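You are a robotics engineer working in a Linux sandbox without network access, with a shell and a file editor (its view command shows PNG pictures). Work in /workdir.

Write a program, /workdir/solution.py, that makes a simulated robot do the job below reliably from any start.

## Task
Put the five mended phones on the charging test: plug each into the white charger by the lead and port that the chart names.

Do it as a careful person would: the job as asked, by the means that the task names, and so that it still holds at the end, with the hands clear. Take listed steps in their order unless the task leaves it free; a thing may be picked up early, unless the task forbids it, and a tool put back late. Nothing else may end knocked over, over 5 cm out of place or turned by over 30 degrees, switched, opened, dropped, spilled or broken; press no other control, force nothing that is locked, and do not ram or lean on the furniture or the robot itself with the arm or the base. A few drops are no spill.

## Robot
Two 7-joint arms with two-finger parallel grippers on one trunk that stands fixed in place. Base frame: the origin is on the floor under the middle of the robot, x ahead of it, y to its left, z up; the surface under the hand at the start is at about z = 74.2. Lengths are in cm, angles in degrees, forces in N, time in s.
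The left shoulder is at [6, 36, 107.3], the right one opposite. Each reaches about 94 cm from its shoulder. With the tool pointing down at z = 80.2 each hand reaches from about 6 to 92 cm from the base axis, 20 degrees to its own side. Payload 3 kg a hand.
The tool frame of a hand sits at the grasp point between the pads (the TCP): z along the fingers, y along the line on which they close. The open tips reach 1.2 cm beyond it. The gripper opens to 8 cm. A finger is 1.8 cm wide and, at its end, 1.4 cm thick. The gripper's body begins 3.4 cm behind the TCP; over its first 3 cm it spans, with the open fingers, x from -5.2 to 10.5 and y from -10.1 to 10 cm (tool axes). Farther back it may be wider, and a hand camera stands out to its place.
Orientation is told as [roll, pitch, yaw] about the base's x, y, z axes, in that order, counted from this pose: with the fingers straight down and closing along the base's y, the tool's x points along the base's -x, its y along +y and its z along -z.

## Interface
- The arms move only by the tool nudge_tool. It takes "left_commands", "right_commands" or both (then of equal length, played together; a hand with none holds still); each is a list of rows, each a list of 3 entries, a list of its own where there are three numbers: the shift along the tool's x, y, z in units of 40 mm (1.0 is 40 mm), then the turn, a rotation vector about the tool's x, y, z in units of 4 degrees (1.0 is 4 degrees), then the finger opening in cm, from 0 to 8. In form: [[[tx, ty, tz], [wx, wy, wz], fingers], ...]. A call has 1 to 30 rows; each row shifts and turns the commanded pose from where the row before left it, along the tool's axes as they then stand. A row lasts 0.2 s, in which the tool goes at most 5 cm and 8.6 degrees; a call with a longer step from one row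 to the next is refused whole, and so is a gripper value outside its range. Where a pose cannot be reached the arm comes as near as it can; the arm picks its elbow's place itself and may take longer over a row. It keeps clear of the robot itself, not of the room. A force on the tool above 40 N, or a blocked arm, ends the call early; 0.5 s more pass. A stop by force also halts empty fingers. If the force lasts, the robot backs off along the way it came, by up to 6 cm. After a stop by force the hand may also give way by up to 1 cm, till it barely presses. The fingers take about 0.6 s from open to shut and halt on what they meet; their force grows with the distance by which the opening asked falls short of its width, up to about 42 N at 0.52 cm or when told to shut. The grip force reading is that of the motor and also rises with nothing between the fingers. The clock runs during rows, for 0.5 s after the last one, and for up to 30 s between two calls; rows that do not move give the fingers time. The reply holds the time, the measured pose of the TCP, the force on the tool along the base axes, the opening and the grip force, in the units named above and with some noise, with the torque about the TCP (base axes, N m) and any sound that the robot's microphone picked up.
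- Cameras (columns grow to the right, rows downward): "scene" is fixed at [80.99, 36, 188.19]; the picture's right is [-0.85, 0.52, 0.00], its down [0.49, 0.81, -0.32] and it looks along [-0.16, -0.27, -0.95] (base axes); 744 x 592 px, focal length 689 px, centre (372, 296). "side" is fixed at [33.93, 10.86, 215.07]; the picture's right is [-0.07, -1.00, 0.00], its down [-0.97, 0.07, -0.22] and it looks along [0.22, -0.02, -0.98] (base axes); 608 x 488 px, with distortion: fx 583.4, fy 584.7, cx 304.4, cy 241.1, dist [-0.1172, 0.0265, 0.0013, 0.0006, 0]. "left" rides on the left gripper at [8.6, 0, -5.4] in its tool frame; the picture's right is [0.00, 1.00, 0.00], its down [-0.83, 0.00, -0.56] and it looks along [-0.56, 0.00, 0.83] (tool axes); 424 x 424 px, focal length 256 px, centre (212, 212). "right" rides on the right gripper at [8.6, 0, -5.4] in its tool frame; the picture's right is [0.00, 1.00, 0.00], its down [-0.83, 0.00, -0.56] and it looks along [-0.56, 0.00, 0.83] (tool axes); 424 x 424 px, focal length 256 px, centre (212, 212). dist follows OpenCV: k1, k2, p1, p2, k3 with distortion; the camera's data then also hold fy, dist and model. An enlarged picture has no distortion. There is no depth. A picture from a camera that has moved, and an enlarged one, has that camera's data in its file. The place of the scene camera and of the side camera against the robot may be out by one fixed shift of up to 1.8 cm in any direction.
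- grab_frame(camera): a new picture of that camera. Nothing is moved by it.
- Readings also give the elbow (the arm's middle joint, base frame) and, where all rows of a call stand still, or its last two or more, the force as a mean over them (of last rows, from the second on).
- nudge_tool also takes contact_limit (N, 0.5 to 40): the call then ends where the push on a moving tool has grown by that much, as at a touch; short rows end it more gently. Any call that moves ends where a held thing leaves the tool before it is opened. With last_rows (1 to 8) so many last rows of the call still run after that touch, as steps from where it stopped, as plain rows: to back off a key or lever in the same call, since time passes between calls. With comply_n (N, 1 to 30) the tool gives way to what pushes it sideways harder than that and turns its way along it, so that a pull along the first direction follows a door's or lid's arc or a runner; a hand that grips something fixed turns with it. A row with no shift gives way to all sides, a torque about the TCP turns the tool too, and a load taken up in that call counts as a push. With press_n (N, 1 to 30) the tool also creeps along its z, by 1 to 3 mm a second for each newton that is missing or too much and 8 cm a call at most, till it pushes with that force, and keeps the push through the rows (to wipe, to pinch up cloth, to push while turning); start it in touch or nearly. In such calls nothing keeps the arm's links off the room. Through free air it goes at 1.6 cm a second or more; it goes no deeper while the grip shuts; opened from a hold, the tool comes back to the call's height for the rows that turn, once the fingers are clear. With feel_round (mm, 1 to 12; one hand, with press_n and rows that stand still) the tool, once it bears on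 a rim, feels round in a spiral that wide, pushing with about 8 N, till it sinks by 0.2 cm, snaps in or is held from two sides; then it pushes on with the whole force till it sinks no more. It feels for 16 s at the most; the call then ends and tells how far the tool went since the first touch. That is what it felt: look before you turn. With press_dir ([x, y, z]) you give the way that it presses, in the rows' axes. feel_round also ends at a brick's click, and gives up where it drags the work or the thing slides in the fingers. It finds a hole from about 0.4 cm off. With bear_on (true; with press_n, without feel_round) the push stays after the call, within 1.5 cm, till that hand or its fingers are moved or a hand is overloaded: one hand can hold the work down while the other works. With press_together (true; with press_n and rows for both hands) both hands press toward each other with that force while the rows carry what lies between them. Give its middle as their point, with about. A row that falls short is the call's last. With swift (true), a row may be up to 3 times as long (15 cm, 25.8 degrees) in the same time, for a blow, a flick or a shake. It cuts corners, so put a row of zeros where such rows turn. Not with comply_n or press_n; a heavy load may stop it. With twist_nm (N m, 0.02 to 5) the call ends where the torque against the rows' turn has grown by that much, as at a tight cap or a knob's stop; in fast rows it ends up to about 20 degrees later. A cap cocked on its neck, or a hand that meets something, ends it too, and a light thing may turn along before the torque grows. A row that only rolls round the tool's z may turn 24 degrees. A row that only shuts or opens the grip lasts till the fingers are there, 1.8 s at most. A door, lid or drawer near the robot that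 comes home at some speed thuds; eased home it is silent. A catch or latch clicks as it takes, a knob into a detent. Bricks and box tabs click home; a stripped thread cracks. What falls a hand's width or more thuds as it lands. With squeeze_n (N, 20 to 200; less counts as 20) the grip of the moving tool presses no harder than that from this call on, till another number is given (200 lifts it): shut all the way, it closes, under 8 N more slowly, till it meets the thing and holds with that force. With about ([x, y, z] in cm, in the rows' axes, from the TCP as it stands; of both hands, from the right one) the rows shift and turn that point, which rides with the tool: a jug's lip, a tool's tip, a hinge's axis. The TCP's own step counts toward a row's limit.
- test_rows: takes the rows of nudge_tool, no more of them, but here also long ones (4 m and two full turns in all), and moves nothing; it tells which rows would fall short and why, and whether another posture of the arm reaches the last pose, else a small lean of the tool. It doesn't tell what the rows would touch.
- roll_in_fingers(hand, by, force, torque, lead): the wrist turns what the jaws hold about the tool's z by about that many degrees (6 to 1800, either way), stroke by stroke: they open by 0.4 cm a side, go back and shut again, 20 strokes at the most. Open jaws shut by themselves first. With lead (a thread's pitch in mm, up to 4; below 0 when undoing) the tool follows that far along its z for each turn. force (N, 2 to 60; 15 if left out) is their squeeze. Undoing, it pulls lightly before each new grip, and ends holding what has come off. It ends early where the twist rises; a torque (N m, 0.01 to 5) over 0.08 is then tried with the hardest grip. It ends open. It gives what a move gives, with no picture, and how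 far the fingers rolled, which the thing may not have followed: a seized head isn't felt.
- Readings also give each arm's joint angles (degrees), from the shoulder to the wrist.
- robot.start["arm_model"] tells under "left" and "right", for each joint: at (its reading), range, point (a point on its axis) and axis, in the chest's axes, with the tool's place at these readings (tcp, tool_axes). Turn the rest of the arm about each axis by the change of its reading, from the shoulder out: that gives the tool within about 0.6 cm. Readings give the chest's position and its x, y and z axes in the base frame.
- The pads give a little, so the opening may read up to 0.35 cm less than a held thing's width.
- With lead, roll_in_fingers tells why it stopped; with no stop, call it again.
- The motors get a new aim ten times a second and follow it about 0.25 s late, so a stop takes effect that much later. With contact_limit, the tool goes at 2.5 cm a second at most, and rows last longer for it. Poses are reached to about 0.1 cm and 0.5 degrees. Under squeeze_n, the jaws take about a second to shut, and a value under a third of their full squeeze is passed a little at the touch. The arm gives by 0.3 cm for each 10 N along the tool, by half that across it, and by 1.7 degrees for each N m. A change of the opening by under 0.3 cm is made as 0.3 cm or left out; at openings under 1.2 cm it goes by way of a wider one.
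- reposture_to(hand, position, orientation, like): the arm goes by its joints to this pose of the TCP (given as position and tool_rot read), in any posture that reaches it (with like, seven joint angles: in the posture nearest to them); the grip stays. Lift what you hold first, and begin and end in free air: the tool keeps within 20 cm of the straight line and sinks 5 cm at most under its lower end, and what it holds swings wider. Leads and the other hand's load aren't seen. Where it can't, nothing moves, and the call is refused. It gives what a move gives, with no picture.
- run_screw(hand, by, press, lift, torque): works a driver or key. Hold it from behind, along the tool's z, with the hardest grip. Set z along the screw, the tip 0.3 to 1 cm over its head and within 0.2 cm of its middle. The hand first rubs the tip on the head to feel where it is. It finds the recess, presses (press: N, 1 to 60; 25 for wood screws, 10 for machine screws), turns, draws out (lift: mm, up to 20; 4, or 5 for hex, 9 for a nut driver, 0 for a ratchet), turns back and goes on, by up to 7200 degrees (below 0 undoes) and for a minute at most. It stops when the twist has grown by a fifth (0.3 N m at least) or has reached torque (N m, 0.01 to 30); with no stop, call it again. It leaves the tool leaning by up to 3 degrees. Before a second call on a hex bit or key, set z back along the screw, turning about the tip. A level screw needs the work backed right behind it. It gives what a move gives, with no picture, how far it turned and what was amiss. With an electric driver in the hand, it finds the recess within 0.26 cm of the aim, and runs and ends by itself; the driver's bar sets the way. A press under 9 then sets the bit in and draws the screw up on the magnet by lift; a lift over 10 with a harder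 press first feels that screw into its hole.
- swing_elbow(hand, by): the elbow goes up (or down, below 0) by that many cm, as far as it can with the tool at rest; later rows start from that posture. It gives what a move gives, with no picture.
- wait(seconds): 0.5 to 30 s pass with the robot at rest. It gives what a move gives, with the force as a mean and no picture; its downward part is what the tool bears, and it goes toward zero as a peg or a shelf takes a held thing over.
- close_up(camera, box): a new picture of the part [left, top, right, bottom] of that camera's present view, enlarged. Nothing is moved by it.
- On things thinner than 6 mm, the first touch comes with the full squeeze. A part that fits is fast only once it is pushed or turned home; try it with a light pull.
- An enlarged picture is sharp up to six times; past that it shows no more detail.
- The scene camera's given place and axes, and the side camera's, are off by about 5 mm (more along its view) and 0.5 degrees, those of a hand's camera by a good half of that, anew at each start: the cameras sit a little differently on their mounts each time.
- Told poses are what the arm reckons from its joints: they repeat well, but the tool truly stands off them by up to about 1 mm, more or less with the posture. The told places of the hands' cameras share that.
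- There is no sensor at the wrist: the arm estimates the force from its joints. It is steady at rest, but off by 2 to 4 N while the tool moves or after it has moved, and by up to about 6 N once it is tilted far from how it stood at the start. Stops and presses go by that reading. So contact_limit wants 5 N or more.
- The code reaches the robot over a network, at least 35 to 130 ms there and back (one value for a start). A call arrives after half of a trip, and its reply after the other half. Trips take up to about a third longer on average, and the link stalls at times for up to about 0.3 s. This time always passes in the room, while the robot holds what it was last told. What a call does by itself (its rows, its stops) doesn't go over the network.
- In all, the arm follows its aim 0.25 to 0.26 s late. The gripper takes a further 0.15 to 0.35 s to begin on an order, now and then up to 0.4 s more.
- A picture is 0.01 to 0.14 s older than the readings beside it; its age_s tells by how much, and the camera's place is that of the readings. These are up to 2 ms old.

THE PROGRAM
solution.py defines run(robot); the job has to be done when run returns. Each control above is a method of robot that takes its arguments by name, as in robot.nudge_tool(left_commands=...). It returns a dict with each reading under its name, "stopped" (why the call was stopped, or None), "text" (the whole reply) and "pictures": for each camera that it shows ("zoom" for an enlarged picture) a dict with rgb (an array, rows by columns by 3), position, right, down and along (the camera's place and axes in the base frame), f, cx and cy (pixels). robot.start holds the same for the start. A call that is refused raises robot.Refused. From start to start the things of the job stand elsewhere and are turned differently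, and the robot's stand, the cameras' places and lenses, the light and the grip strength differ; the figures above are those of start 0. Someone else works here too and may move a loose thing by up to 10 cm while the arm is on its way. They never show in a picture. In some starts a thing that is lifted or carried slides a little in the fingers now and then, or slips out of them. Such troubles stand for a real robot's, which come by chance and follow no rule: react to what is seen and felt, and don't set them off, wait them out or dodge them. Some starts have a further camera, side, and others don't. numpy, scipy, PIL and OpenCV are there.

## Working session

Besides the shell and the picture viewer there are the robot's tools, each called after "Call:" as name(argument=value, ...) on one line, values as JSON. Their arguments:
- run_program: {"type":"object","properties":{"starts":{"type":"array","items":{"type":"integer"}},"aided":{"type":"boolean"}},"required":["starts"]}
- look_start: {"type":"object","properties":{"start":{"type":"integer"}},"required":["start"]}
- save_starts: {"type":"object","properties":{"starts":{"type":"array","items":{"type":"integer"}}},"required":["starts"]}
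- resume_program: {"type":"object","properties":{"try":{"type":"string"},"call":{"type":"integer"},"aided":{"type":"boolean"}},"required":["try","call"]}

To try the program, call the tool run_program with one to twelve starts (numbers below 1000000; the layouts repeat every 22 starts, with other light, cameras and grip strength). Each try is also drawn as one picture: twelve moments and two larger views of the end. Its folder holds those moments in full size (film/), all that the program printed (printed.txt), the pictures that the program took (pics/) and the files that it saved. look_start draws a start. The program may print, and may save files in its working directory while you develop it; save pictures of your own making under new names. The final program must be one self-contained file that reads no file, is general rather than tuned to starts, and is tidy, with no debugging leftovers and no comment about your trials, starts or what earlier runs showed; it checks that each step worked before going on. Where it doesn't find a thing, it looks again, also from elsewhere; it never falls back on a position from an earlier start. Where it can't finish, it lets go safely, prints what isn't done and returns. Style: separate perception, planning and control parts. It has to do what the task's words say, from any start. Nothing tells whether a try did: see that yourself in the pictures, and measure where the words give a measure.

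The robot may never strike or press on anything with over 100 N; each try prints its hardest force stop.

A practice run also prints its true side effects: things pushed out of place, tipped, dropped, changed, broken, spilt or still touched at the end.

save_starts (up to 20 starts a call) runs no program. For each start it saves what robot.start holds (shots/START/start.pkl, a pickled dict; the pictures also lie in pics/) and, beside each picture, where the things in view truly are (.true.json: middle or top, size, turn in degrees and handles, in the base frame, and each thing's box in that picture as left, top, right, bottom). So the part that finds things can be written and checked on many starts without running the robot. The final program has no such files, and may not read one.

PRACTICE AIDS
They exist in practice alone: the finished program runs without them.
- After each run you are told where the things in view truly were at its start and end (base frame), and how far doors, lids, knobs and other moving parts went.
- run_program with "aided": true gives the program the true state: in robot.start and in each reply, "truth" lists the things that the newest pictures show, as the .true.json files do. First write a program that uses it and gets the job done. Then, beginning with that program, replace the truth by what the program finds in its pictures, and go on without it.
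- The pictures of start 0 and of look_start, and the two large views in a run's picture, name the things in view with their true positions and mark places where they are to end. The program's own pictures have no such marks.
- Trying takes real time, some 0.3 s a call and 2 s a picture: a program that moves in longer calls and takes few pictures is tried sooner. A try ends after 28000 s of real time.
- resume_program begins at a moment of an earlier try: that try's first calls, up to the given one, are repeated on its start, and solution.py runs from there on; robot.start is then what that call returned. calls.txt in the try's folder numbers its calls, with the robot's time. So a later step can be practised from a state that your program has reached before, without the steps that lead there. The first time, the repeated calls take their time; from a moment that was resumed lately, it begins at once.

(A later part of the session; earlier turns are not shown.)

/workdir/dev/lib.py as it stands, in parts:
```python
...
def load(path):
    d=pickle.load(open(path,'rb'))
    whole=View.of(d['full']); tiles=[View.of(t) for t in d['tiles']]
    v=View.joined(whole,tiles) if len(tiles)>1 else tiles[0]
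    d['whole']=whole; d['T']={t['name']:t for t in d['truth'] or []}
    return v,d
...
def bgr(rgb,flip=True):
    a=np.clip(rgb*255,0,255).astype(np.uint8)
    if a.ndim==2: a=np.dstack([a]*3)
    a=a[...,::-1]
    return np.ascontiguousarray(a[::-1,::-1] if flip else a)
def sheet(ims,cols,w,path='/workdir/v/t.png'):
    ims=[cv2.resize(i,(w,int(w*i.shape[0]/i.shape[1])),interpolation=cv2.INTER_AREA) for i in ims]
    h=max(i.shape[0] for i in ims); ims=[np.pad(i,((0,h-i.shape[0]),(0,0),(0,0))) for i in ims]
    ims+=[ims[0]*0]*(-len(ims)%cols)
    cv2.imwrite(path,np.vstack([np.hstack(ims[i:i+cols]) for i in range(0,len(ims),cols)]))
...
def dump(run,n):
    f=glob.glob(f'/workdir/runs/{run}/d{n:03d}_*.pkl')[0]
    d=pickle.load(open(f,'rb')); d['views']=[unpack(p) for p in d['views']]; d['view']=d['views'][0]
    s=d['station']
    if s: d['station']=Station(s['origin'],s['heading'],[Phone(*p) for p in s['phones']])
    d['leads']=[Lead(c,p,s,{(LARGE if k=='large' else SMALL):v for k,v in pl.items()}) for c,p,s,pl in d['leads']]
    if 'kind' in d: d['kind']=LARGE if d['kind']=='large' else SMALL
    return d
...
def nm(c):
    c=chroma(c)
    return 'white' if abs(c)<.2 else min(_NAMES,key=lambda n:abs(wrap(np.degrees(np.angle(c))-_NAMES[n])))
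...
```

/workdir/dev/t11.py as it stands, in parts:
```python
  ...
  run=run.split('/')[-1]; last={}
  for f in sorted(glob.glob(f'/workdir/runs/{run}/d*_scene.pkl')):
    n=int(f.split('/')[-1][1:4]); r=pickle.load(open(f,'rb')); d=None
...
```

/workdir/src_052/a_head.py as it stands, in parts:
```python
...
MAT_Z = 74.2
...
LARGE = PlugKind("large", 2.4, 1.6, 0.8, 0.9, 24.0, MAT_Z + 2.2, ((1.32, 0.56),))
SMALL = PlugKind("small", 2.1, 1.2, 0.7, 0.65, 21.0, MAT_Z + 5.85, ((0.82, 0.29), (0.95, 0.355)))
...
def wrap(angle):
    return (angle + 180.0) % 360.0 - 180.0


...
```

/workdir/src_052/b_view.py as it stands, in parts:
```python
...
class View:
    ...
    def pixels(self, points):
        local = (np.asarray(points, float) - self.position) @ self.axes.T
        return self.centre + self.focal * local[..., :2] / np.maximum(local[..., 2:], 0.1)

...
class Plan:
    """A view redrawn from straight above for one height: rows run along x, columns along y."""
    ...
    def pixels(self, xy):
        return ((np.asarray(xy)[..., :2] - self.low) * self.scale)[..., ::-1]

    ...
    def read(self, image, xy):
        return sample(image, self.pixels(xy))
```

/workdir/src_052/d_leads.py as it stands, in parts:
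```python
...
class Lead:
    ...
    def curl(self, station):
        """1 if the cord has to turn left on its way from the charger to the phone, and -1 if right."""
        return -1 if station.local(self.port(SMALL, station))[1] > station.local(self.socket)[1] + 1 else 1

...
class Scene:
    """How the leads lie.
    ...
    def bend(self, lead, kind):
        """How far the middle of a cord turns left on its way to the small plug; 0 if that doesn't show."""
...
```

```bash
cd /workdir; cat src/e_close.py; cat dev/wrap.py dev/r1.py dev/mkres.py dev/tr.sh dev/see.py dev/crop.py dev/lib.py dev/t6.py dev/ed.py
```

```text
def port_outline(size, gap):
    """Pairs of points just inside and outside of a port's opening, as (left, up)."""
    wide, high = np.array(size) / 2
    pairs = []
    for side in (-1, 1):
        pairs += [((c, side * (high - gap)), (c, side * (high + gap)))
                  for c in np.linspace(-0.85, 0.85, 8) * wide]
        pairs += [((side * (wide - gap), h), (side * (wide + gap), h))
                  for h in np.linspace(-0.6, 0.6, 5) * high]
    return np.array(pairs).transpose(1, 0, 2)


def fit_port(views, kind, near, heading):
    """The middle of a port, and the fit in the poorest view; its distance needs two views."""
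    depth = len(views) > 1
    walls = [log_grey(view.smooth) + 1.5 * np.abs(view.colour) for view in views]
    axes = Rotation.from_euler("z", heading, degrees=True).as_matrix().T
    sight = (near - views[0].position) @ axes.T
    ways = np.array([sight / sight[0] @ axes, axes[1], axes[2]])

    def match(size, gap):
        inside, outside = port_outline(size, gap) @ axes[1:]

        def score(shifts):
            middles = (near + shifts @ ways)[:, None]
            return np.array([np.tanh(3 * (sample(wall, view.pixels(middles + outside))
                                          - sample(wall, view.pixels(middles + inside)))).mean(axis=1)
                             for view, wall in zip(views, walls)])
        return score

    fits = []
    for size in kind.ports:
        rough, fine = match(size, 0.09), match(size, 0.035)
        shift, _ = climb(lambda s: rough(s).sum(axis=0), np.zeros(3),
                         [[(2.0 * depth, 0.25), (0.8, 0.08), (0.72, 0.08)]])
        shift, _ = climb(lambda s: fine(s).sum(axis=0), shift,
                         [[(0.4 * depth, 0.05), (0.1, 0.02), (0.1, 0.02)], [(0, 1), (0.02, 0.01), (0.02, 0.01)]])
        fits.append((near + shift @ ways, fine(shift[None]).min()))
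    return max(fits, key=lambda fit: fit[1])


def covers_port(view, colour, port, heading):
    """Whether a phone's own colour shows where its port was, as it does when the phone has come nearer."""
    across = placed(grid(np.zeros(1), span(0.3, 0.1)), port, np.float64(heading))
    patch = [lift(across, port[2] + up) for up in span(0.1, 0.05)]
    return np.mean(chroma(sample(view.smooth, view.pixels(patch))) / chroma(colour)).real > 0.2


def held_outline(kind):
    """Points on the edges of a plug that show between the fingers, the way across each, and points of its top."""
    long, wide, high = kind.length / 2, kind.width / 2, kind.height / 2
    beside_cord = np.outer([-1, 1], np.linspace(0.34, wide - 0.18, 4)).ravel()
    flanks = np.repeat([-wide, wide], 4)
    edges = np.array([np.column_stack(np.broadcast_arrays(*edge)) for edge in (
        (long - 0.05, np.linspace(0.25 - wide, wide - 0.25, 8), high),
        (-long, beside_cord, high - 0.03), (-long, beside_cord, -high),
        (-long, flanks, np.tile(np.linspace(0.18 - high, high - 0.18, 4), 2)))])
    across = np.zeros(edges.shape)
    across[:3, :, 2], across[3, :, 1] = 1, 1
    return edges, across, grid(np.linspace(0.45 - long, long - 0.4, 9), span(0.4, 0.4) * wide, [high])


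def fit_held_plug(views, kind, usual, level):
    """The middle of the plug between the fingers, the pitch and roll that would level it, and the fit.

    The views are in the tool's frame, with different things behind the plug, so that only its
    own edges show in all of them; no edge crosses its top. usual is its expected middle, and
    level has its expected axes as rows.
    """
    edges, across, top = held_outline(kind)
    sight = (usual - views[0].position) @ level.T * (1, 0, 1)
    sight /= np.linalg.norm(sight)
    ways = np.array([sight, (-sight[2], 0, sight[0]), (0, 1, 0)])
    images = [np.log(blur(view.rgb, 1.5) + 0.08) for view in views]
    slopes = [cv2.morphologyEx(image, cv2.MORPH_GRADIENT, disc(5)).sum(axis=-1) for image in images]
    lines = [cv2.dilate(ramp(slope, 0.2, 0.45), disc(9)) for slope in slopes]

    def read(maps, points, poses):
        turns = Rotation.from_euler("yx", poses[:, 3:], degrees=True).as_matrix()
        posed = usual + ((poses[:, :3] @ ways)[:, None] + points.reshape(-1, 3) @ turns) @ level
        return np.array([sample(image, view.pixels(posed)) for view, image in zip(views, maps)])

    def steps(poses, gap):
        change = read(images, edges + gap * across, poses) - read(images, edges - gap * across, poses)
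        return np.abs(change).sum(axis=-1).reshape(len(views), len(poses), *edges.shape[:2])

    def sharpness(poses):
        return np.tanh(5 * np.maximum(steps(poses, 0.028).min(axis=0) - 0.05, 0)).mean(axis=2)

    def clutter(poses):
        shown = ramp(poses[:, 3], -14, -5)
        return shown * read(lines, top, poses).mean(axis=2).max(axis=0) + (1 - shown) * 0.15

    def merit(poses):
        unusual = np.sqrt(1 + 4 * np.sum((poses / (0.3, 0.5, 0.3, 9, 25)) ** 2, axis=1))
        outline = np.tanh(1.2 * steps(poses, 0.09).max(axis=0)).mean(axis=2) @ (0.21, 0, 0.27, 0.12)
        return sharpness(poses) @ (0.3, 0.25, 0.3, 0.15) + outline - clutter(poses) - 0.05 * unusual

    stages = [[(1.0, 0.25), (0.72, 0.04), (0, 1), (32, 2), (0, 1)],
              [(0.2, 0.1), (0.04, 0.02), (0.12, 0.03), (2, 1), (4, 2)],
              [(0.1, 0.05), (0.02, 0.01), (0.02, 0.02), (1, 0.5), (2, 2)]]
    fits = []
    for roll in sorted(span(42, 7), key=abs):
        fits.append(climb(merit, [0, 0, 0, 0, roll], stages))
        if fits[0][1] > 1.2:
            break
    pose = max(fits, key=lambda fit: fit[1])[0][None]
    return usual + pose[0, :2] @ ways[:2] @ level, pose[0, 3:], sharpness(pose)[0, :3].mean() - clutter(pose)[0]


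def find_gap(view, station, lead, kind):
    """The plug at a port and how far it stands out, or draws its phone out; None if no plug shows there."""
    port, ahead = lead.plugged[kind], heading_vector(station.heading)
    face, drawn = port[:2], -np.inf
    if kind is SMALL:
        face = find_phone_front(view, station.phones[lead.phone].colour, face, station.heading)
        if face is None:
            return None
        drawn = station.local(face)[0] - 0.8
    plug = fit_plug(Tinted(view, lead.colour), kind, face - (kind.length / 2 + 0.2) * ahead,
                    port[2] - kind.height / 2, 0.55, station.heading, 0)
    return (plug, max((face - plug.xy) @ ahead - kind.length / 2, drawn)) if plug.score > 0.35 else None




# ---- dev wrapper
import pickle as _pk, time as _tm, traceback as _tb
_LOG=open('log.txt','w'); _N=[0]; _T={}; _JOB=[None]; _CALL=[0]; _ELB=[99]
_NAMES={'green':131,'red':1,'yellow':49,'blue':-137}
def _nm(c):
    c=chroma(c)
    return 'white' if abs(c)<.2 else min(_NAMES,key=lambda n:abs(wrap(np.degrees(np.angle(c))-_NAMES[n])))
def _log(*a):
    j=_JOB[0]; _LOG.write(f"[{_CALL[0]} {j.arms.state['t'] if j else 0:.0f}s] "+' '.join(str(np.round(x,2).tolist()) if isinstance(x,(np.ndarray,np.floating,float)) else str(x) for x in a)+'\n'); _LOG.flush()
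def _pack(v):
    k=max(float(v.rgb.max()),1e-3)
    return dict(png=cv2.imencode('.png',np.round(np.clip(v.rgb/k,0,1)*255).astype(np.uint8),[cv2.IMWRITE_PNG_COMPRESSION,1])[1],k=k,position=v.position,axes=v.axes,focal=v.focal,centre=v.centre)
def _dump(tag,views,**k):
    _N[0]+=1; j=_JOB[0]
    st=j.station and dict(origin=j.station.origin,heading=j.station.heading,phones=[(p.front,p.colour) for p in j.station.phones])
    _pk.dump(dict(k,views=[_pack(v) for v in views],truth=dict(_T),station=st,hand=j.arms.hand,state={a:b for a,b in j.arms.state.items() if a not in('pictures','truth')},call=_CALL[0],
        leads=[(l.colour,l.phone,l.socket,{q.name:p for q,p in l.plugged.items()}) for l in j.leads]),open(f'd{_N[0]:03d}_{tag}.pkl','wb'))
    return f'd{_N[0]:03d}'
def _true(name,kind,near=0):
    for n,t in _T.items():
        if name in n and 'plug' in n and ('large' in n)==(kind is LARGE) and t['_call']>=_CALL[0]-1:
            h=t['yaw']+90
            if near is not None and abs(wrap(h-near))>100: h+=180
            return np.array(t['centre'])-lift(kind.metal/2*heading_vector(h),0),h,t['tilt']
class _Robot:
    def __init__(s,r): s.r=r; s.start=r.start; s.Refused=r.Refused
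    def __getattr__(s,n):
        f=getattr(s.r,n)
        def g(**k):
            r=f(**k); _CALL[0]+=1
            for t in r.get('truth') or []: _T[t['name']]=dict(t,_call=_CALL[0])
            if _JOB[0] and 'left_elbow' in r: _ELB[0]=min(_ELB[0],_JOB[0].reach.wall-r['left_elbow'][1]) if _JOB[0].station else 99
            if n=='nudge_tool':
                h=_JOB[0].arms.hand
                ex=[l[:230] for l in r['text'].split('\n') if not l.startswith(('left_','right_','t:','chest')) and 'joints allow' not in l and l.strip() and not l.startswith(('stops so far','hardest press'))]
                ex=[l.replace('the commanded pose is now the measured one','').replace("the commanded pose now lies on the row's line, as far along as the tool got",'').replace('the force on the tool changed by as much as was asked','contact').replace('it sank and bears again, or is held from two sides','sank').replace('tool went since the first touch','went') for l in ex]
                if k.get('contact_limit')==7 and len(ex)==1 and 'contact' in ex[0]: ex=[]
                o={a:b for a,b in k.items() if 'commands' not in a and a!='press_dir'}
                if k.get('contact_limit',0)>15: ex=[l for l in ex if 'contact' not in l and l!='heard: snap']
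                if ex: _log('   .',h[0],o,r[h+'_position'],r[h+'_tool_rot'],'F',r[h+'_force'],r[h+'_opening'],ex)
            return r
        return g
_T0=Tinted.__init__
def _ti(s,view,colour): _T0(s,view,colour); s.name=_nm(colour); s.colour=colour
Tinted.__init__=_ti
_S0=Scene.__init__
def _sc(s,view,station,leads):
    t=_tm.process_time(); _S0(s,view,station,leads)
    o=[]
    for l in leads:
        for k in KINDS:
            if k in l.plugged: continue
            p=s.plugs.get((l,k)); tr=[t for n,t in _T.items() if _nm(l.colour) in n and 'plug' in n and ('large' in n)==(k is LARGE) and t['_call']>=_CALL[0]-10]
            e=''
            if p and tr:
                d=np.linalg.norm(p.ahead(k.metal/2)-tr[0]['centre'][:2]); a=abs(wrap(2*(p.heading-tr[0]['yaw']-90)))/2
                if d>.7 or a>10: e=f' !ERR {d:.1f} {a:.0f}'
            if not p and tr: e=f" !true {station.local(tr[0]['centre']).round(1)} z{tr[0]['centre'][2]} t{tr[0]['tilt']}"
            o.append(f"{_nm(l.colour)[0]}{k.name[0].upper()}"+(f"({station.local(p.xy)[0]:.0f},{station.local(p.xy)[1]:.0f},{p.heading:.0f}|{p.score:.2f})" if p else '(-)')+e)
    _log('SCENE',_dump('scene',[view]),' '.join(o),f'cpu{_tm.process_time()-t:.1f}')
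Scene.__init__=_sc
_C0=Job.carry_out; _STEP=[None]
def _co(s,step):
    _STEP[0]=step
    _log('STEP',_nm(step.lead.colour),step.kind.name,step.hand,'cost',float(step.cost),'cord',step.by_cord,'at',s.station.local(step.xy),'pitch/turn/head',step.grip.pitch,step.grip.turn,round(wrap(step.heading)),'goal',step.goal and (s.station.local(step.goal.position).round(1).tolist(),round(wrap(step.goal.yaw-step.grip.turn))),'way',[(s.station.local(p.position).round().tolist(),round(wrap(p.yaw-step.grip.turn))) for p in step.way])
    try: _C0(s,step)
    except Trouble as e: _log('TROUBLE',e); raise
Job.carry_out=_co
_A0=Job.aim
def _aim(s,step):
    c0=s.eyes.close; V=[]
    s.eyes.close=lambda *a:(V.append(c0(*a)),V[-1])[1]
    try: g=_A0(s,step)
    finally:
        del s.eyes.close
        if V: d=_dump('aim',V,colour=step.lead.colour,kind=step.kind.name,xy=step.xy,heading=step.heading,by_cord=step.by_cord)
    t=_true(_nm(step.lead.colour),step.kind,step.heading)
    if t and not step.by_cord:
        t=(t[0],t[1],t[2]); q=step.grip.pose(t[0][:2],t[1]); _log('  aim',d,'err',((g.position-q.position)@tool_axes(0,t[1]+180))[:2],round(wrap(g.yaw-t[1])),'z',t[0][2],'tilt',t[2])
    else: _log('  aim',d)
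    return g
Job.aim=_aim
_D0=Arms.sink
def _td(s,pose):
    r=_D0(s,pose)
    if abs(r)>.06: _log('  sink',float(r))
    return r
Arms.sink=_td
_TO=Planner.unkinking
def _to(s,step):
    r=_TO(s,step); _log('STEP UNKINK',r and (s.station.local(r.goal.position).round(1).tolist(),round(wrap(r.goal.yaw-r.grip.turn)),round(float(r.cost-step.cost),1))); return r
Planner.unkinking=_to
_RP=Arms.reposture
def _rp(s,target,onward):
    p=s.pose(); want=s.reach.best_posture(s.hand,s.reading('joint angles'),[target,*onward]); r=_RP(s,target,onward); q=np.array(s.reading('joint angles')); t=s.foresee(list(onward))
    ex=[l[:150] for l in s.state['text'].split('\n') if 'leant' in l or 'heard' in l]; st=float(s.reach.strain(s.hand,t)[0])
    if not r or np.linalg.norm(p.position-target.position)<.1 or np.abs(q-want).max()>8 or st>3 or ex or s.state['stopped']: _log('  swing',r,s.hand,target.position.round(),round(target.yaw),q.round(),'off',round(np.abs(q-want).max()),'strain',st,'room',float(s.reach.wall_room(s.hand,t)[0]),ex,s.state['stopped'] or '')
    return r
Arms.reposture=_rp
_G0=Arms.grip
def _gr(s,o):
    r=_G0(s,o)
    if o==0 and s.pose().position[2]<90: _log('  grip',r,s.reading('grip_force'))
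    return r
Arms.grip=_gr
_P0=fit_port
def fit_port(views,kind,near,heading):
    r=_P0(views,kind,near,heading); _log('  port',_dump('port',views,kind=kind.name,near=near,heading=heading),r[0],'moved' if len(views)>1 else 'sight',r[0]-near,'score',round(float(r[1]),2)); return r
_H0=fit_held_plug
def fit_held_plug(views,kind,usual,level):
    r=_H0(views,kind,usual,level); st=_STEP[0]; t=_true(_nm(st.lead.colour),kind); p=_JOB[0].arms.pose()
    _log('  held',_dump('held',views,colour=st.lead.colour,kind=kind.name),((r[0]-usual)@level.T)[::2],'up',r[1][0],'roll',r[1][1],'score',float(r[2]),*(('true',(t[0]-p.position-p.axes@usual)[::2],'up',t[2]-90) if t else ())); return r
_F0=find_gap
def find_gap(view,station,lead,kind):
    r=_F0(view,station,lead,kind); t=_true(_nm(lead.colour),kind)
    _log('  gap',_dump('gap',[view],colour=lead.colour,kind=kind.name),_nm(lead.colour),kind.name,r and (round(float(r[1]),2),round(r[0].score,2)),*(('true',t[0]+[kind.length/2,0,0],'port',lead.plugged[kind]) if t else ())); return r
_J0=Job.__init__
def _ji(s,robot): _J0(s,robot); _JOB[0]=s
Job.__init__=_ji
_R0=Job.read_orders
def _ro(s):
    s.leads=_R0(s); _log('ORDERS',s.station.origin,s.station.heading,s.station.local([p.front for p in s.station.phones])[:,0],[(_nm(l.colour),int(l.phone),s.station.local(l.socket).round(1).tolist()) for l in s.leads],'cam',[((s.eyes.places[h]-CAMERA_PLACE)@CAMERA_AXES.T).round(2).tolist() for h in HANDS]); return s.leads
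Job.read_orders=_ro
_S1=Job.seat
_PU=Arms.push; _PS=[]
def _pu(s,target,force):
    r=_PU(s,target,force); _PS.append(f"{r:.2f}"+'s'*('snap' in s.heard)+'~'*(not s.state['stopped'])); return r
Arms.push=_pu
_DH=Job.drive_home
def _dh(s,force):
    _PS.clear(); _DH(s,force); _log('  home',' '.join(_PS),s.arms.pose().position)
Job.drive_home=_dh
def _se(s,kind,seated,aims):
    _PS.clear(); r=_S1(s,kind,seated,aims); _log('  seat',r,'off',s.arms.pose().position-seated.position,'pushes',' '.join(_PS)); return r
Job.seat=_se
_SK=Job.sticks
def _sk(s,lead,port):
    r=_SK(s,lead,port); _log('STEP STICKS',r); return r
Job.sticks=_sk
_L0=Job.let_go
_TR=[0]
def _lg(s):
    _L0(s); _TR[0]+=1
    if _TR[0]==9: _log('DEV ABORT'); raise Trouble('dev abort')
Job.let_go=_lg
_PH=Job.push_home
def _ph(s,lead,plug): _log('PUSH_HOME',_nm(lead.colour),plug.kind.name); _STEP[0]=Step(0,lead,*[None]*5); _PH(s,lead,plug)
Job.push_home=_ph
Job.ROUNDS=34
_run0=run
def run(robot):
    t=_tm.time()
    try: _run0(_Robot(robot))
    except Exception:
        _log('CRASH',_tb.format_exc()); print(_tb.format_exc()[-700:])
    _log('END real',round(_tm.time()-t),'cpu',round(_tm.process_time()),'elbow',round(_ELB[0],1))
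# per lead: L flipped?, side laid, S flipped?, roll at first S hold
import glob,pickle,re,sys,numpy as np
wrap=lambda a:(a+180)%360-180
nat={'green':1,'red':1,'yellow':-1,'white':-1,'blue':-1}  # +1: S ends to the left
from collections import Counter
C=Counter()
for f in sorted(glob.glob('/workdir/runs/0[345]*/log.txt')):
    run=f.split('/')[-2]
    if run[:3] not in('037','041','046','052') and int(run[:3])<53: continue
    L=open(f).read().split('\n'); done=set()
    for i,l in enumerate(L):
        m=re.search(r'STEP (\w+) small \w+ cost \S+ cord (\S+) at \[(\S+), (\S+)\] pitch/turn/head \S+ \S+ (\S+) goal (\S+)',l)
        if not m or m[1] in done: continue
        c=m[1]; done.add(c)
        n=[re.search(r'SCENE d(\d+)',k) for k in L[:i]]; n=[k for k in n if k][-1][1]
        d=pickle.load(open(f'/workdir/runs/{run}/d{n}_scene.pkl','rb')); T=d['truth']
        lg=next(t for k,t in T.items() if c in k and 'large' in k); sm=next(t for k,t in T.items() if c in k and 'plug' in k and 'large' not in k)
        flipL=lg['yaw']>0; head=float(m[5]); flipS=abs(wrap(sm['yaw']+90-head))>90
        side=1 if wrap(head-180)<0 else -1
        rest=L[i+1:i+12]; j=next((q for q,k in enumerate(rest) if 'SCENE' in k),99); rest='\n'.join(rest[:j])
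        r=re.search(r'roll (\S+) score',rest); g=re.search(r'grip (\S+)',rest)
        key=('Lflip' if flipL else 'L','natural' if side==nat[c]*(-1 if flipL else 1) else 'AGAINST','Sflip' if flipS else 'S')
        C[key]+=1
        if key not in(('L','natural','S'),) or r and abs(float(r[1]))>6 or g and .5<float(g[1])<.9: print(run,n,c,key,'at',m[3],m[4],'head',head,'z',sm['centre'][2],'roll',r and r[1],'grip',g and g[1])
print(C)
# mkres.py RUN n [rounds] : append a resume hack to solution.py (after build.sh dev)
import sys,glob,pickle,base64,numpy as np
run,n=sys.argv[1],int(sys.argv[2])
d=pickle.load(open(glob.glob(f'/workdir/runs/{run}/d{n:03d}_*.pkl')[0],'rb'))
s=pickle.load(open(sorted(glob.glob('/workdir/shots/*/start.pkl'))[0],'rb'))
blob=dict(station=d['station'],leads=d['leads'],hand=d['hand'],model=s['arm_model'])
open('/workdir/solution.py','a').write(f'''
import base64 as _b64
_RS=_pk.loads(_b64.b64decode({base64.b64encode(pickle.dumps(blob))!r}))
_run1=run
def run(robot):
    st=dict(robot.wait(seconds=.5)); st['arm_model']=_RS['model']; st['pictures']={{h:robot.grab_frame(camera=h)['pictures'][h] for h in HANDS}}
    class R:
        start=st; Refused=robot.Refused
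        def __getattr__(s,n): return getattr(robot,n)
    s=_RS['station']
    Job.find_phones=lambda j: Station(s['origin'],s['heading'],[Phone(*p) for p in s['phones']])
    Job.read_orders=lambda j: [Lead(c,p,s,{{(LARGE if k=='large' else SMALL):v for k,v in pl.items()}}) for c,p,s,pl in _RS['leads']]
    j0=Job.__init__
    def ji(j,r): j0(j,r); j.arms.hand=_RS['hand']
    Job.__init__=ji; Job.ROUNDS={sys.argv[3] if sys.argv[3:] else 12}
    _run1(R())
''')
print('call',d['call'])
#!/bin/bash
# tr.sh RUN : steps and troubles only
grep -E "STEP|TROUBLE|   \. |PUSH_HOME|CRASH|swing|!ERR|!true|held .*score 0\.[0-7]" /workdir/runs/$1/log.txt | sed -E "s/^\[([0-9]+) [0-9]+s\]/\1/; s/stopped in row [0-9]+ \((left|right) hand\): //g; s/pitch\/turn\/head/pth/; s/, /,/g; s/ cpu[0-9.]+//; s/the commanded pose.*//; s/'//g; s/\.0([] ,)])/\1/g; s/ (goal None|way \[\]|cord 0 )/ /g; s/\|(0\.9[0-9]|1\.00)\)/)/g; s/contact_limit/cl/; s/(STEP \w)\w+ (\w)\w+ (\w)\w+/\1\U\2\E\3/; s/([0-9]\.[0-9])[0-9]/\1/g; s/a move was stopped: //; s/the force on the tool changed by as much as was asked/contact/" | awk -v a=${2:-0} -v b=${3:-99999} '$1>=a && $1<=b' | cut -c1-${W:-170}
import sys
exec(open('/workdir/dev/lib.py').read())
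run=sys.argv[1]; cols=int(sys.argv[2]); w=int(sys.argv[3]); ims=[]
for n in sys.argv[4:]:
    d=dump(run,int(n))
    for v in d['views']:
        i=bgr(v.rgb); i=cv2.resize(i,(w,int(w*i.shape[0]/i.shape[1])),interpolation=cv2.INTER_AREA); cv2.putText(i,n,(5,20),0,.6,(0,255,255),2); ims.append(i)
sheet(ims,cols,w)
exec(open('/workdir/dev/lib.py').read())
# crop.py run out aside half n n n : plan-view crops of scene dumps
run=sys.argv[1]; o,a,h=map(float,sys.argv[2:5]); ims=[]
for n in sys.argv[5:]:
    d=dump(run,int(n)); st=d['station']; c=st.place(o,a)
    pl=Plan(d['view'],MAT_Z+.5,c-h,c+h,400/(2*h)); i=bgr(pl.rgb); cv2.putText(i,n,(5,20),0,.6,(0,255,255),2); ims.append(i)
sheet(ims,4,400)
import glob,pickle,sys,time
exec(''.join(open(f).read() for f in sorted(glob.glob('/workdir/'+__import__('os').environ.get('SRC','src')+'/[a-z]_*.py'))))
def load(path):
    d=pickle.load(open(path,'rb'))
    whole=View.of(d['full']); tiles=[View.of(t) for t in d['tiles']]
    v=View.joined(whole,tiles) if len(tiles)>1 else tiles[0]
    d['whole']=whole; d['T']={t['name']:t for t in d['truth'] or []}
    return v,d
S17=[23,25,27,30,34,39,41,42]
def bgr(rgb,flip=True):
    a=np.clip(rgb*255,0,255).astype(np.uint8)
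    if a.ndim==2: a=np.dstack([a]*3)
    a=a[...,::-1]
    return np.ascontiguousarray(a[::-1,::-1] if flip else a)
def sheet(ims,cols,w,path='/workdir/v/t.png'):
    ims=[cv2.resize(i,(w,int(w*i.shape[0]/i.shape[1])),interpolation=cv2.INTER_AREA) for i in ims]
    h=max(i.shape[0] for i in ims); ims=[np.pad(i,((0,h-i.shape[0]),(0,0),(0,0))) for i in ims]
    ims+=[ims[0]*0]*(-len(ims)%cols)
    cv2.imwrite(path,np.vstack([np.hstack(ims[i:i+cols]) for i in range(0,len(ims),cols)]))
def unpack(p):
    rgb=cv2.imdecode(p['png'],cv2.IMREAD_COLOR).astype(np.float32)/255*p['k']
    return View(rgb,p['position'],p['axes'],p['focal'],p['centre'])
def dump(run,n):
    f=glob.glob(f'/workdir/runs/{run}/d{n:03d}_*.pkl')[0]
    d=pickle.load(open(f,'rb')); d['views']=[unpack(p) for p in d['views']]; d['view']=d['views'][0]
    s=d['station']
    if s: d['station']=Station(s['origin'],s['heading'],[Phone(*p) for p in s['phones']])
    d['leads']=[Lead(c,p,s,{(LARGE if k=='large' else SMALL):v for k,v in pl.items()}) for c,p,s,pl in d['leads']]
    if 'kind' in d: d['kind']=LARGE if d['kind']=='large' else SMALL
    return d
_NAMES={'green':131,'red':1,'yellow':49,'blue':-137}
def nm(c):
    c=chroma(c)
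    return 'white' if abs(c)<.2 else min(_NAMES,key=lambda n:abs(wrap(np.degrees(np.angle(c))-_NAMES[n])))
def scene_of_old(run,n):
    import os
    f=f'/workdir/runs/{run}/c{n:03d}.pkl'
    if not os.path.exists(f):
        d=dump(run,n); sc=Scene(d['view'],d['station'],d['leads'])
        ix={l:i for i,l in enumerate(d['leads'])}
        K=lambda D:{(ix[l],k.name):v for (l,k),v in D.items()}
        pickle.dump(({k:(p.xy,p.heading,p.score,p.on_edge) for k,p in K(sc.plugs).items()},K(sc.cords),K(sc.hidden),{ix[l]:v for l,v in sc.clutter.items()}),open(f,'wb'))
    d=pickle.load(open(glob.glob(f'/workdir/runs/{run}/d{n:03d}_*.pkl')[0],'rb')); s=d['station']
    d['station']=Station(s['origin'],s['heading'],[Phone(*p) for p in s['phones']])
    L=d['leads']=[Lead(c,p,s,{(LARGE if k=='large' else SMALL):v for k,v in pl.items()}) for c,p,s,pl in d['leads']]
    a,b,c,e=pickle.load(open(f,'rb')); kk={'large':LARGE,'small':SMALL}; sc=Scene.__new__(Scene)
    U=lambda D:{(L[i],kk[k]):v for (i,k),v in D.items()}
    sc.plugs={k:Plug(k[1],*v) for k,v in U(a).items()}; sc.cords=U(b); sc.hidden=U(c); sc.clutter={L[i]:v for i,v in e.items()}
    return sc,d
def scenes(pattern):
    return [(f.split('/')[-2],int(f.split('/')[-1][1:4])) for f in sorted(glob.glob(f'/workdir/runs/{pattern}/d*_scene.pkl'))]
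exec(open('/workdir/dev/lib.py').read())
# planner on dumps: t6.py run n n n
start=pickle.load(open(sorted(glob.glob('/workdir/shots/*/start.pkl'))[0],'rb'))
reach=Reach(start); ims=[]
COL={'green':(0,255,0),'red':(0,0,255),'yellow':(0,255,255),'blue':(255,128,0),'white':(255,0,255)}
for a in sys.argv[1:]:
    run,n=a.split(':'); d=dump(run,int(n)); view,station,leads=d['view'],d['station'],d['leads']
    t=time.time(); sc=Scene(view,station,leads); t1=time.time()
    kind=LARGE if any(LARGE not in l.plugged for l in leads) else SMALL
    pl=Planner(reach); step=pl.choose(sc,station,leads,kind,d['hand']); t2=time.time()
    def show(s): return s and f"{nm(s.lead.colour)} {s.hand[0]} c{s.cost:.1f} cord{s.by_cord} p{s.grip.pitch:.0f} t{s.grip.turn:.0f} "+(f"goal {station.local(s.goal.position).round(0)} {wrap(s.goal.yaw):.0f}" if s.goal else 'IN')
    print(a,f'{t1-t:.1f}s {t2-t1:.1f}s ->',show(step))
    for l in leads:
        if kind not in l.plugged:
            di=cheapest(pl.plug_ins(l,kind)); print('    ',nm(l.colour),'burden %.1f rank %.1f'%(sc.burden(l,kind),pl.rank(l,kind)),'curl',pl.curls[l],show(di),'|',show(cheapest(pl.shifts(l,kind))))
    corners = station.place(np.array([48, 48, -4, -4]), np.array([-40, 40, -40, 40]))
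    plan = Plan(view, MAT_Z + 0.5, corners.min(axis=0), corners.max(axis=0), 10); im=bgr(plan.rgb,False)
    P=lambda xy:tuple(map(int,plan.pixels(xy)))
    for (l,k),p in sc.plugs.items(): cv2.arrowedLine(im,P(p.xy),P(p.ahead(3)),COL[nm(l.colour)],1)
    for (l,k),h in sc.hidden.items():
        if k is kind:
            for r in h: cv2.circle(im,P(r),2,COL[nm(l.colour)],-1)
    if step:
        cv2.circle(im,P(step.xy),10,(0,128,255),2)
        if step.goal: cv2.arrowedLine(im,P(step.goal.position),P(step.goal.position[:2]+4*heading_vector(step.goal.yaw-step.grip.turn)),(0,128,255),3)
        if step.way:
            pts=[q.position for q in step.way]+[step.goal.position if step.goal else step.lead.socket-(3,0,0)]
            for u,v in zip(pts,pts[1:]): cv2.arrowedLine(im,P(u),P(v),(255,255,0),2,tipLength=.1)
    ims.append(np.ascontiguousarray(im[::-1,::-1]))
sheet(ims,3,620)
def sub(path,old,new):
    s=open(path).read(); assert s.count(old)==1,(path,old,s.count(old)); open(path,'w').write(s.replace(old,new))
def between(path,a,b,new):
    s=open(path).read(); assert s.count(a)==1,(a,s.count(a)); i=s.index(a); j=s.index(b,i); open(path,'w').write(s[:i]+new+s[j:])
A,B,C,D,E,F,G=['/workdir/src/'+n+'.py' for n in 'a_head b_view c_station d_leads e_close f_plan g_control'.split()]; W='/workdir/dev/wrap.py'
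```

```bash
cd /workdir
cat > dev/r2.py <<'E'
exec(open('/workdir/dev/lib.py').read())
import re
# aim pictures of large plugs, upright and flipped
up,fl=[],[]
for f in sorted(glob.glob('/workdir/runs/0[45]*/d*_held.pkl')):
    run=f.split('/')[-2]
    if run[:3] not in('046','052'): continue
    d=pickle.load(open(f,'rb'))
    if d['kind']!='large' or len(d['views'])<2: continue
    c=nm(d['colour']); t=next((t for k,t in d['truth'].items() if c in k and 'large' in k),None)
    if t: (fl if t['yaw']>0 else up).append((run,int(f.split('/')[-1][1:4]),c))
print(len(up),len(fl),fl)
ims=[]
for run,n,c in fl[:5]:
    u=next(x for x in up if x[2]==c)
    for r,m,tag in((run,n,'flip'),(u[0],u[1],'up')):
        d=dump(r,m); i=cv2.resize(bgr(d['views'][1].rgb,False),(300,300)); cv2.putText(i,tag,(5,20),0,.6,(0,255,255),2); ims.append(i)
sheet(ims[0::2]+ims[1::2],len(ims)//2,300)
E
OMP_NUM_THREADS=1 python dev/r2.py; df -h /workdir | tail -1
```

```text
122 16 [('046_start76', 30, 'green'), ('046_start76', 33, 'green'), ('046_start76', 37, 'green'), ('046_start83', 25, 'blue'), ('046_start84', 32, 'green'), ('046_start85', 28, 'green'), ('046_start87', 34, 'yellow'), ('046_start91', 27, 'green'), ('052_start111', 26, 'green'), ('052_start116', 23, 'green'), ('052_start116', 119, 'green'), ('052_start122', 30, 'blue'), ('052_start125', 30, 'green'), ('052_start125', 33, 'green'), ('052_start125', 36, 'green'), ('052_start125', 41, 'green')]
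/dev/vda        252G  6.7G   75G   9% /
```

View /workdir/v/t.png

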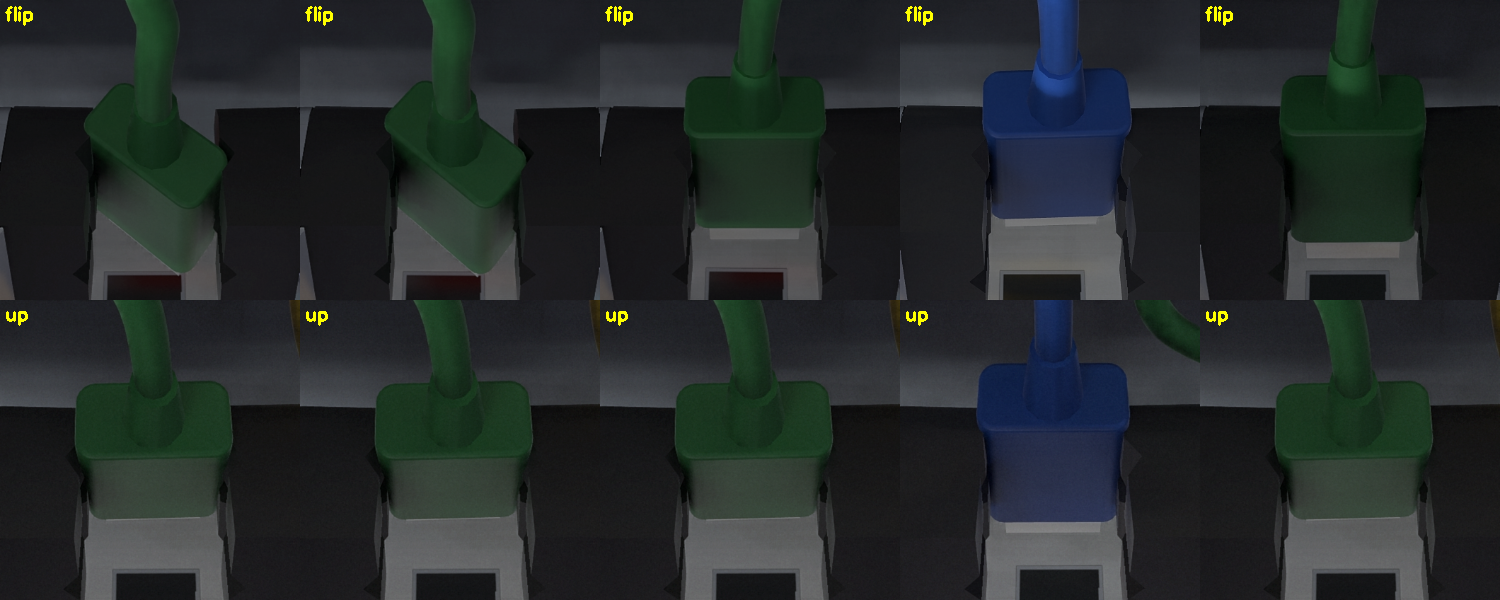

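```bash
cd /workdir; cat > dev/r3.py <<'E'
exec(open('/workdir/dev/lib.py').read())
import re
# last scene before the L plug-in for flipped leads
nat={'green':1,'red':1,'yellow':-1,'white':-1,'blue':-1}
ims=[]
for f in sorted(glob.glob('/workdir/runs/0[345]*/log.txt')):
    run=f.split('/')[-2]
    if run[:3] not in('037','041','046','052'): continue
    L=open(f).read().split('\n'); last={}
    for i,l in enumerate(L):
        m=re.search(r'SCENE d(\d+)',l)
        if m: n=int(m[1])
        m=re.search(r'STEP (\w+) large \w+ cost \S+ cord (\S+) at .* goal None way (.*)',l)
        if m: last[m[1]]=(n,m[3])
    for c,(n,way) in last.items():
        d=pickle.load(open(f'/workdir/runs/{run}/d{n:03d}_scene.pkl','rb')); T=d['truth']
        lg=next((t for k,t in T.items() if c in k and 'large' in k),None); sm=next((t for k,t in T.items() if c in k and 'plug' in k and 'large' not in k),None)
        if not lg: continue
        # quick test of flip by later truth
        fs=sorted(glob.glob(f'/workdir/runs/{run}/d*_scene.pkl')); e=pickle.load(open(fs[-1],'rb'))['truth']
        if next(t for k,t in e.items() if c in k and 'large' in k)['yaw']<=0: continue
        d=dump(run,n); sc=Scene(d['view'],d['station'],d['leads']); lead=next(l for l in d['leads'] if nm(l.colour)==c)
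        b=sc.bend(lead,LARGE); cord=sc.cords[lead,LARGE]
        S=sc.plugs.get((lead,SMALL)); flipS=S and abs(wrap(sm['yaw']+90-S.heading))>90
        good=np.sign(b+40*lead.curl(d['station']))==-lead.curl(d['station'])
        print(run,n,c,'bend',round(b),'prior',lead.curl(d['station']),'len',len(cord),'flipS',flipS,'Sz',sm['centre'][2],'Lz',lg['centre'][2],'OK' if good else 'WRONG',way)
        mid=cord[:,:2].mean(axis=0); pl=Plan(d['view'],MAT_Z+.5,mid-15,mid+15,12); im=bgr(pl.rgb,False)
        for j,r in enumerate(cord):
            if j%4==0: cv2.circle(im,tuple(map(int,pl.pixels(r))),2 if abs(r[4]-15)>5 else 4,(255,0,255),-1)
        im=np.ascontiguousarray(im[::-1,::-1]); cv2.putText(im,f"{run[:3]}_{run[9:]} {c} {b:.0f} {'OK' if good else 'WRONG'}",(5,20),0,.6,(0,255,255),2); ims.append(im)
sheet(ims,5,360)
E
OMP_NUM_THREADS=1 python dev/r3.py
```

```text
037_start67 27 red bend -172 prior -1 len 60 flipS False Sz 74.5 Lz 74.6 WRONG [([15.0, 21.0], -109), ([19.0, 8.0], -79)]
037_start79 25 blue bend -203 prior 1 len 60 flipS True Sz 74.6 Lz 74.6 OK [([28.0, -16.0], 10), ([15.0, -14.0], 40)]
037_start81 29 green bend 144 prior -1 len 60 flipS True Sz 74.5 Lz 74.6 OK [([28.0, 20.0], -10), ([15.0, 18.0], -40)]
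041_start67 26 green bend 0 prior -1 len 31 flipS False Sz 74.6 Lz 74.8 WRONG [([18.0, 24.0], -108), ([23.0, 11.0], -68)]
041_start72 24 green bend 136 prior -1 len 60 flipS True Sz 74.3 Lz 74.6 OK [([33.0, 17.0], -9), ([19.0, 15.0], -29)]
041_start78 27 blue bend -216 prior 1 len 60 flipS True Sz 74.3 Lz 74.6 OK [([33.0, -1.0], -35), ([22.0, -8.0], 0)]
041_start79 28 blue bend 0 prior 1 len 30 flipS True Sz 74.6 Lz 74.7 WRONG [([34.0, 3.0], 25), ([22.0, 9.0], -5)]
041_start83 35 blue bend -202 prior 1 len 60 flipS True Sz 74.5 Lz 74.8 OK [([27.0, -19.0], 20), ([15.0, -14.0], 45)]
046_start76 34 green bend 134 prior -1 len 60 flipS True Sz 74.3 Lz 74.7 OK [([26.0, 11.0], 30), ([15.0, 18.0], -20)]
046_start83 22 blue bend 0 prior 1 len 32 flipS False Sz 74.6 Lz 74.7 WRONG [([28.0, -21.0], 65), ([22.0, -9.0], 50)]
046_start84 29 green bend 99 prior -1 len 60 flipS True Sz 74.8 Lz 74.9 OK [([33.0, 2.0], 42), ([23.0, 11.0], 7)]
046_start85 25 green bend 0 prior -1 len 34 flipS True Sz 74.6 Lz 74.7 WRONG [([19.0, 20.0], -114), ([24.0, 7.0], -64)]
046_start87 31 yellow bend 53 prior 1 len 60 flipS False Sz 74.5 Lz 74.6 WRONG [([35.0, -2.0], 40), ([25.0, 7.0], 20)]
046_start91 24 green bend 231 prior -1 len 60 flipS True Sz 74.4 Lz 74.7 OK [([21.0, -17.0], 98), ([23.0, -3.0], 63)]
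052_start111 23 green bend 216 prior -1 len 60 flipS True Sz 74.3 Lz 74.8 OK [([32.0, 20.0], -19), ([19.0, 15.0], -34)]
052_start116 116 green bend 157 prior -1 len 60 flipS True Sz 74.9 Lz 74.6 OK [([28.0, 20.0], -10), ([15.0, 18.0], -40)]
052_start122 27 blue bend -226 prior 1 len 60 flipS True Sz 74.3 Lz 74.6 OK [([33.0, -1.0], -35), ([22.0, -9.0], 0)]
052_start125 38 green bend 148 prior -1 len 60 flipS True Sz 74.5 Lz 74.6 OK [([34.0, 14.0], -2), ([21.0, 14.0], -22)]
```

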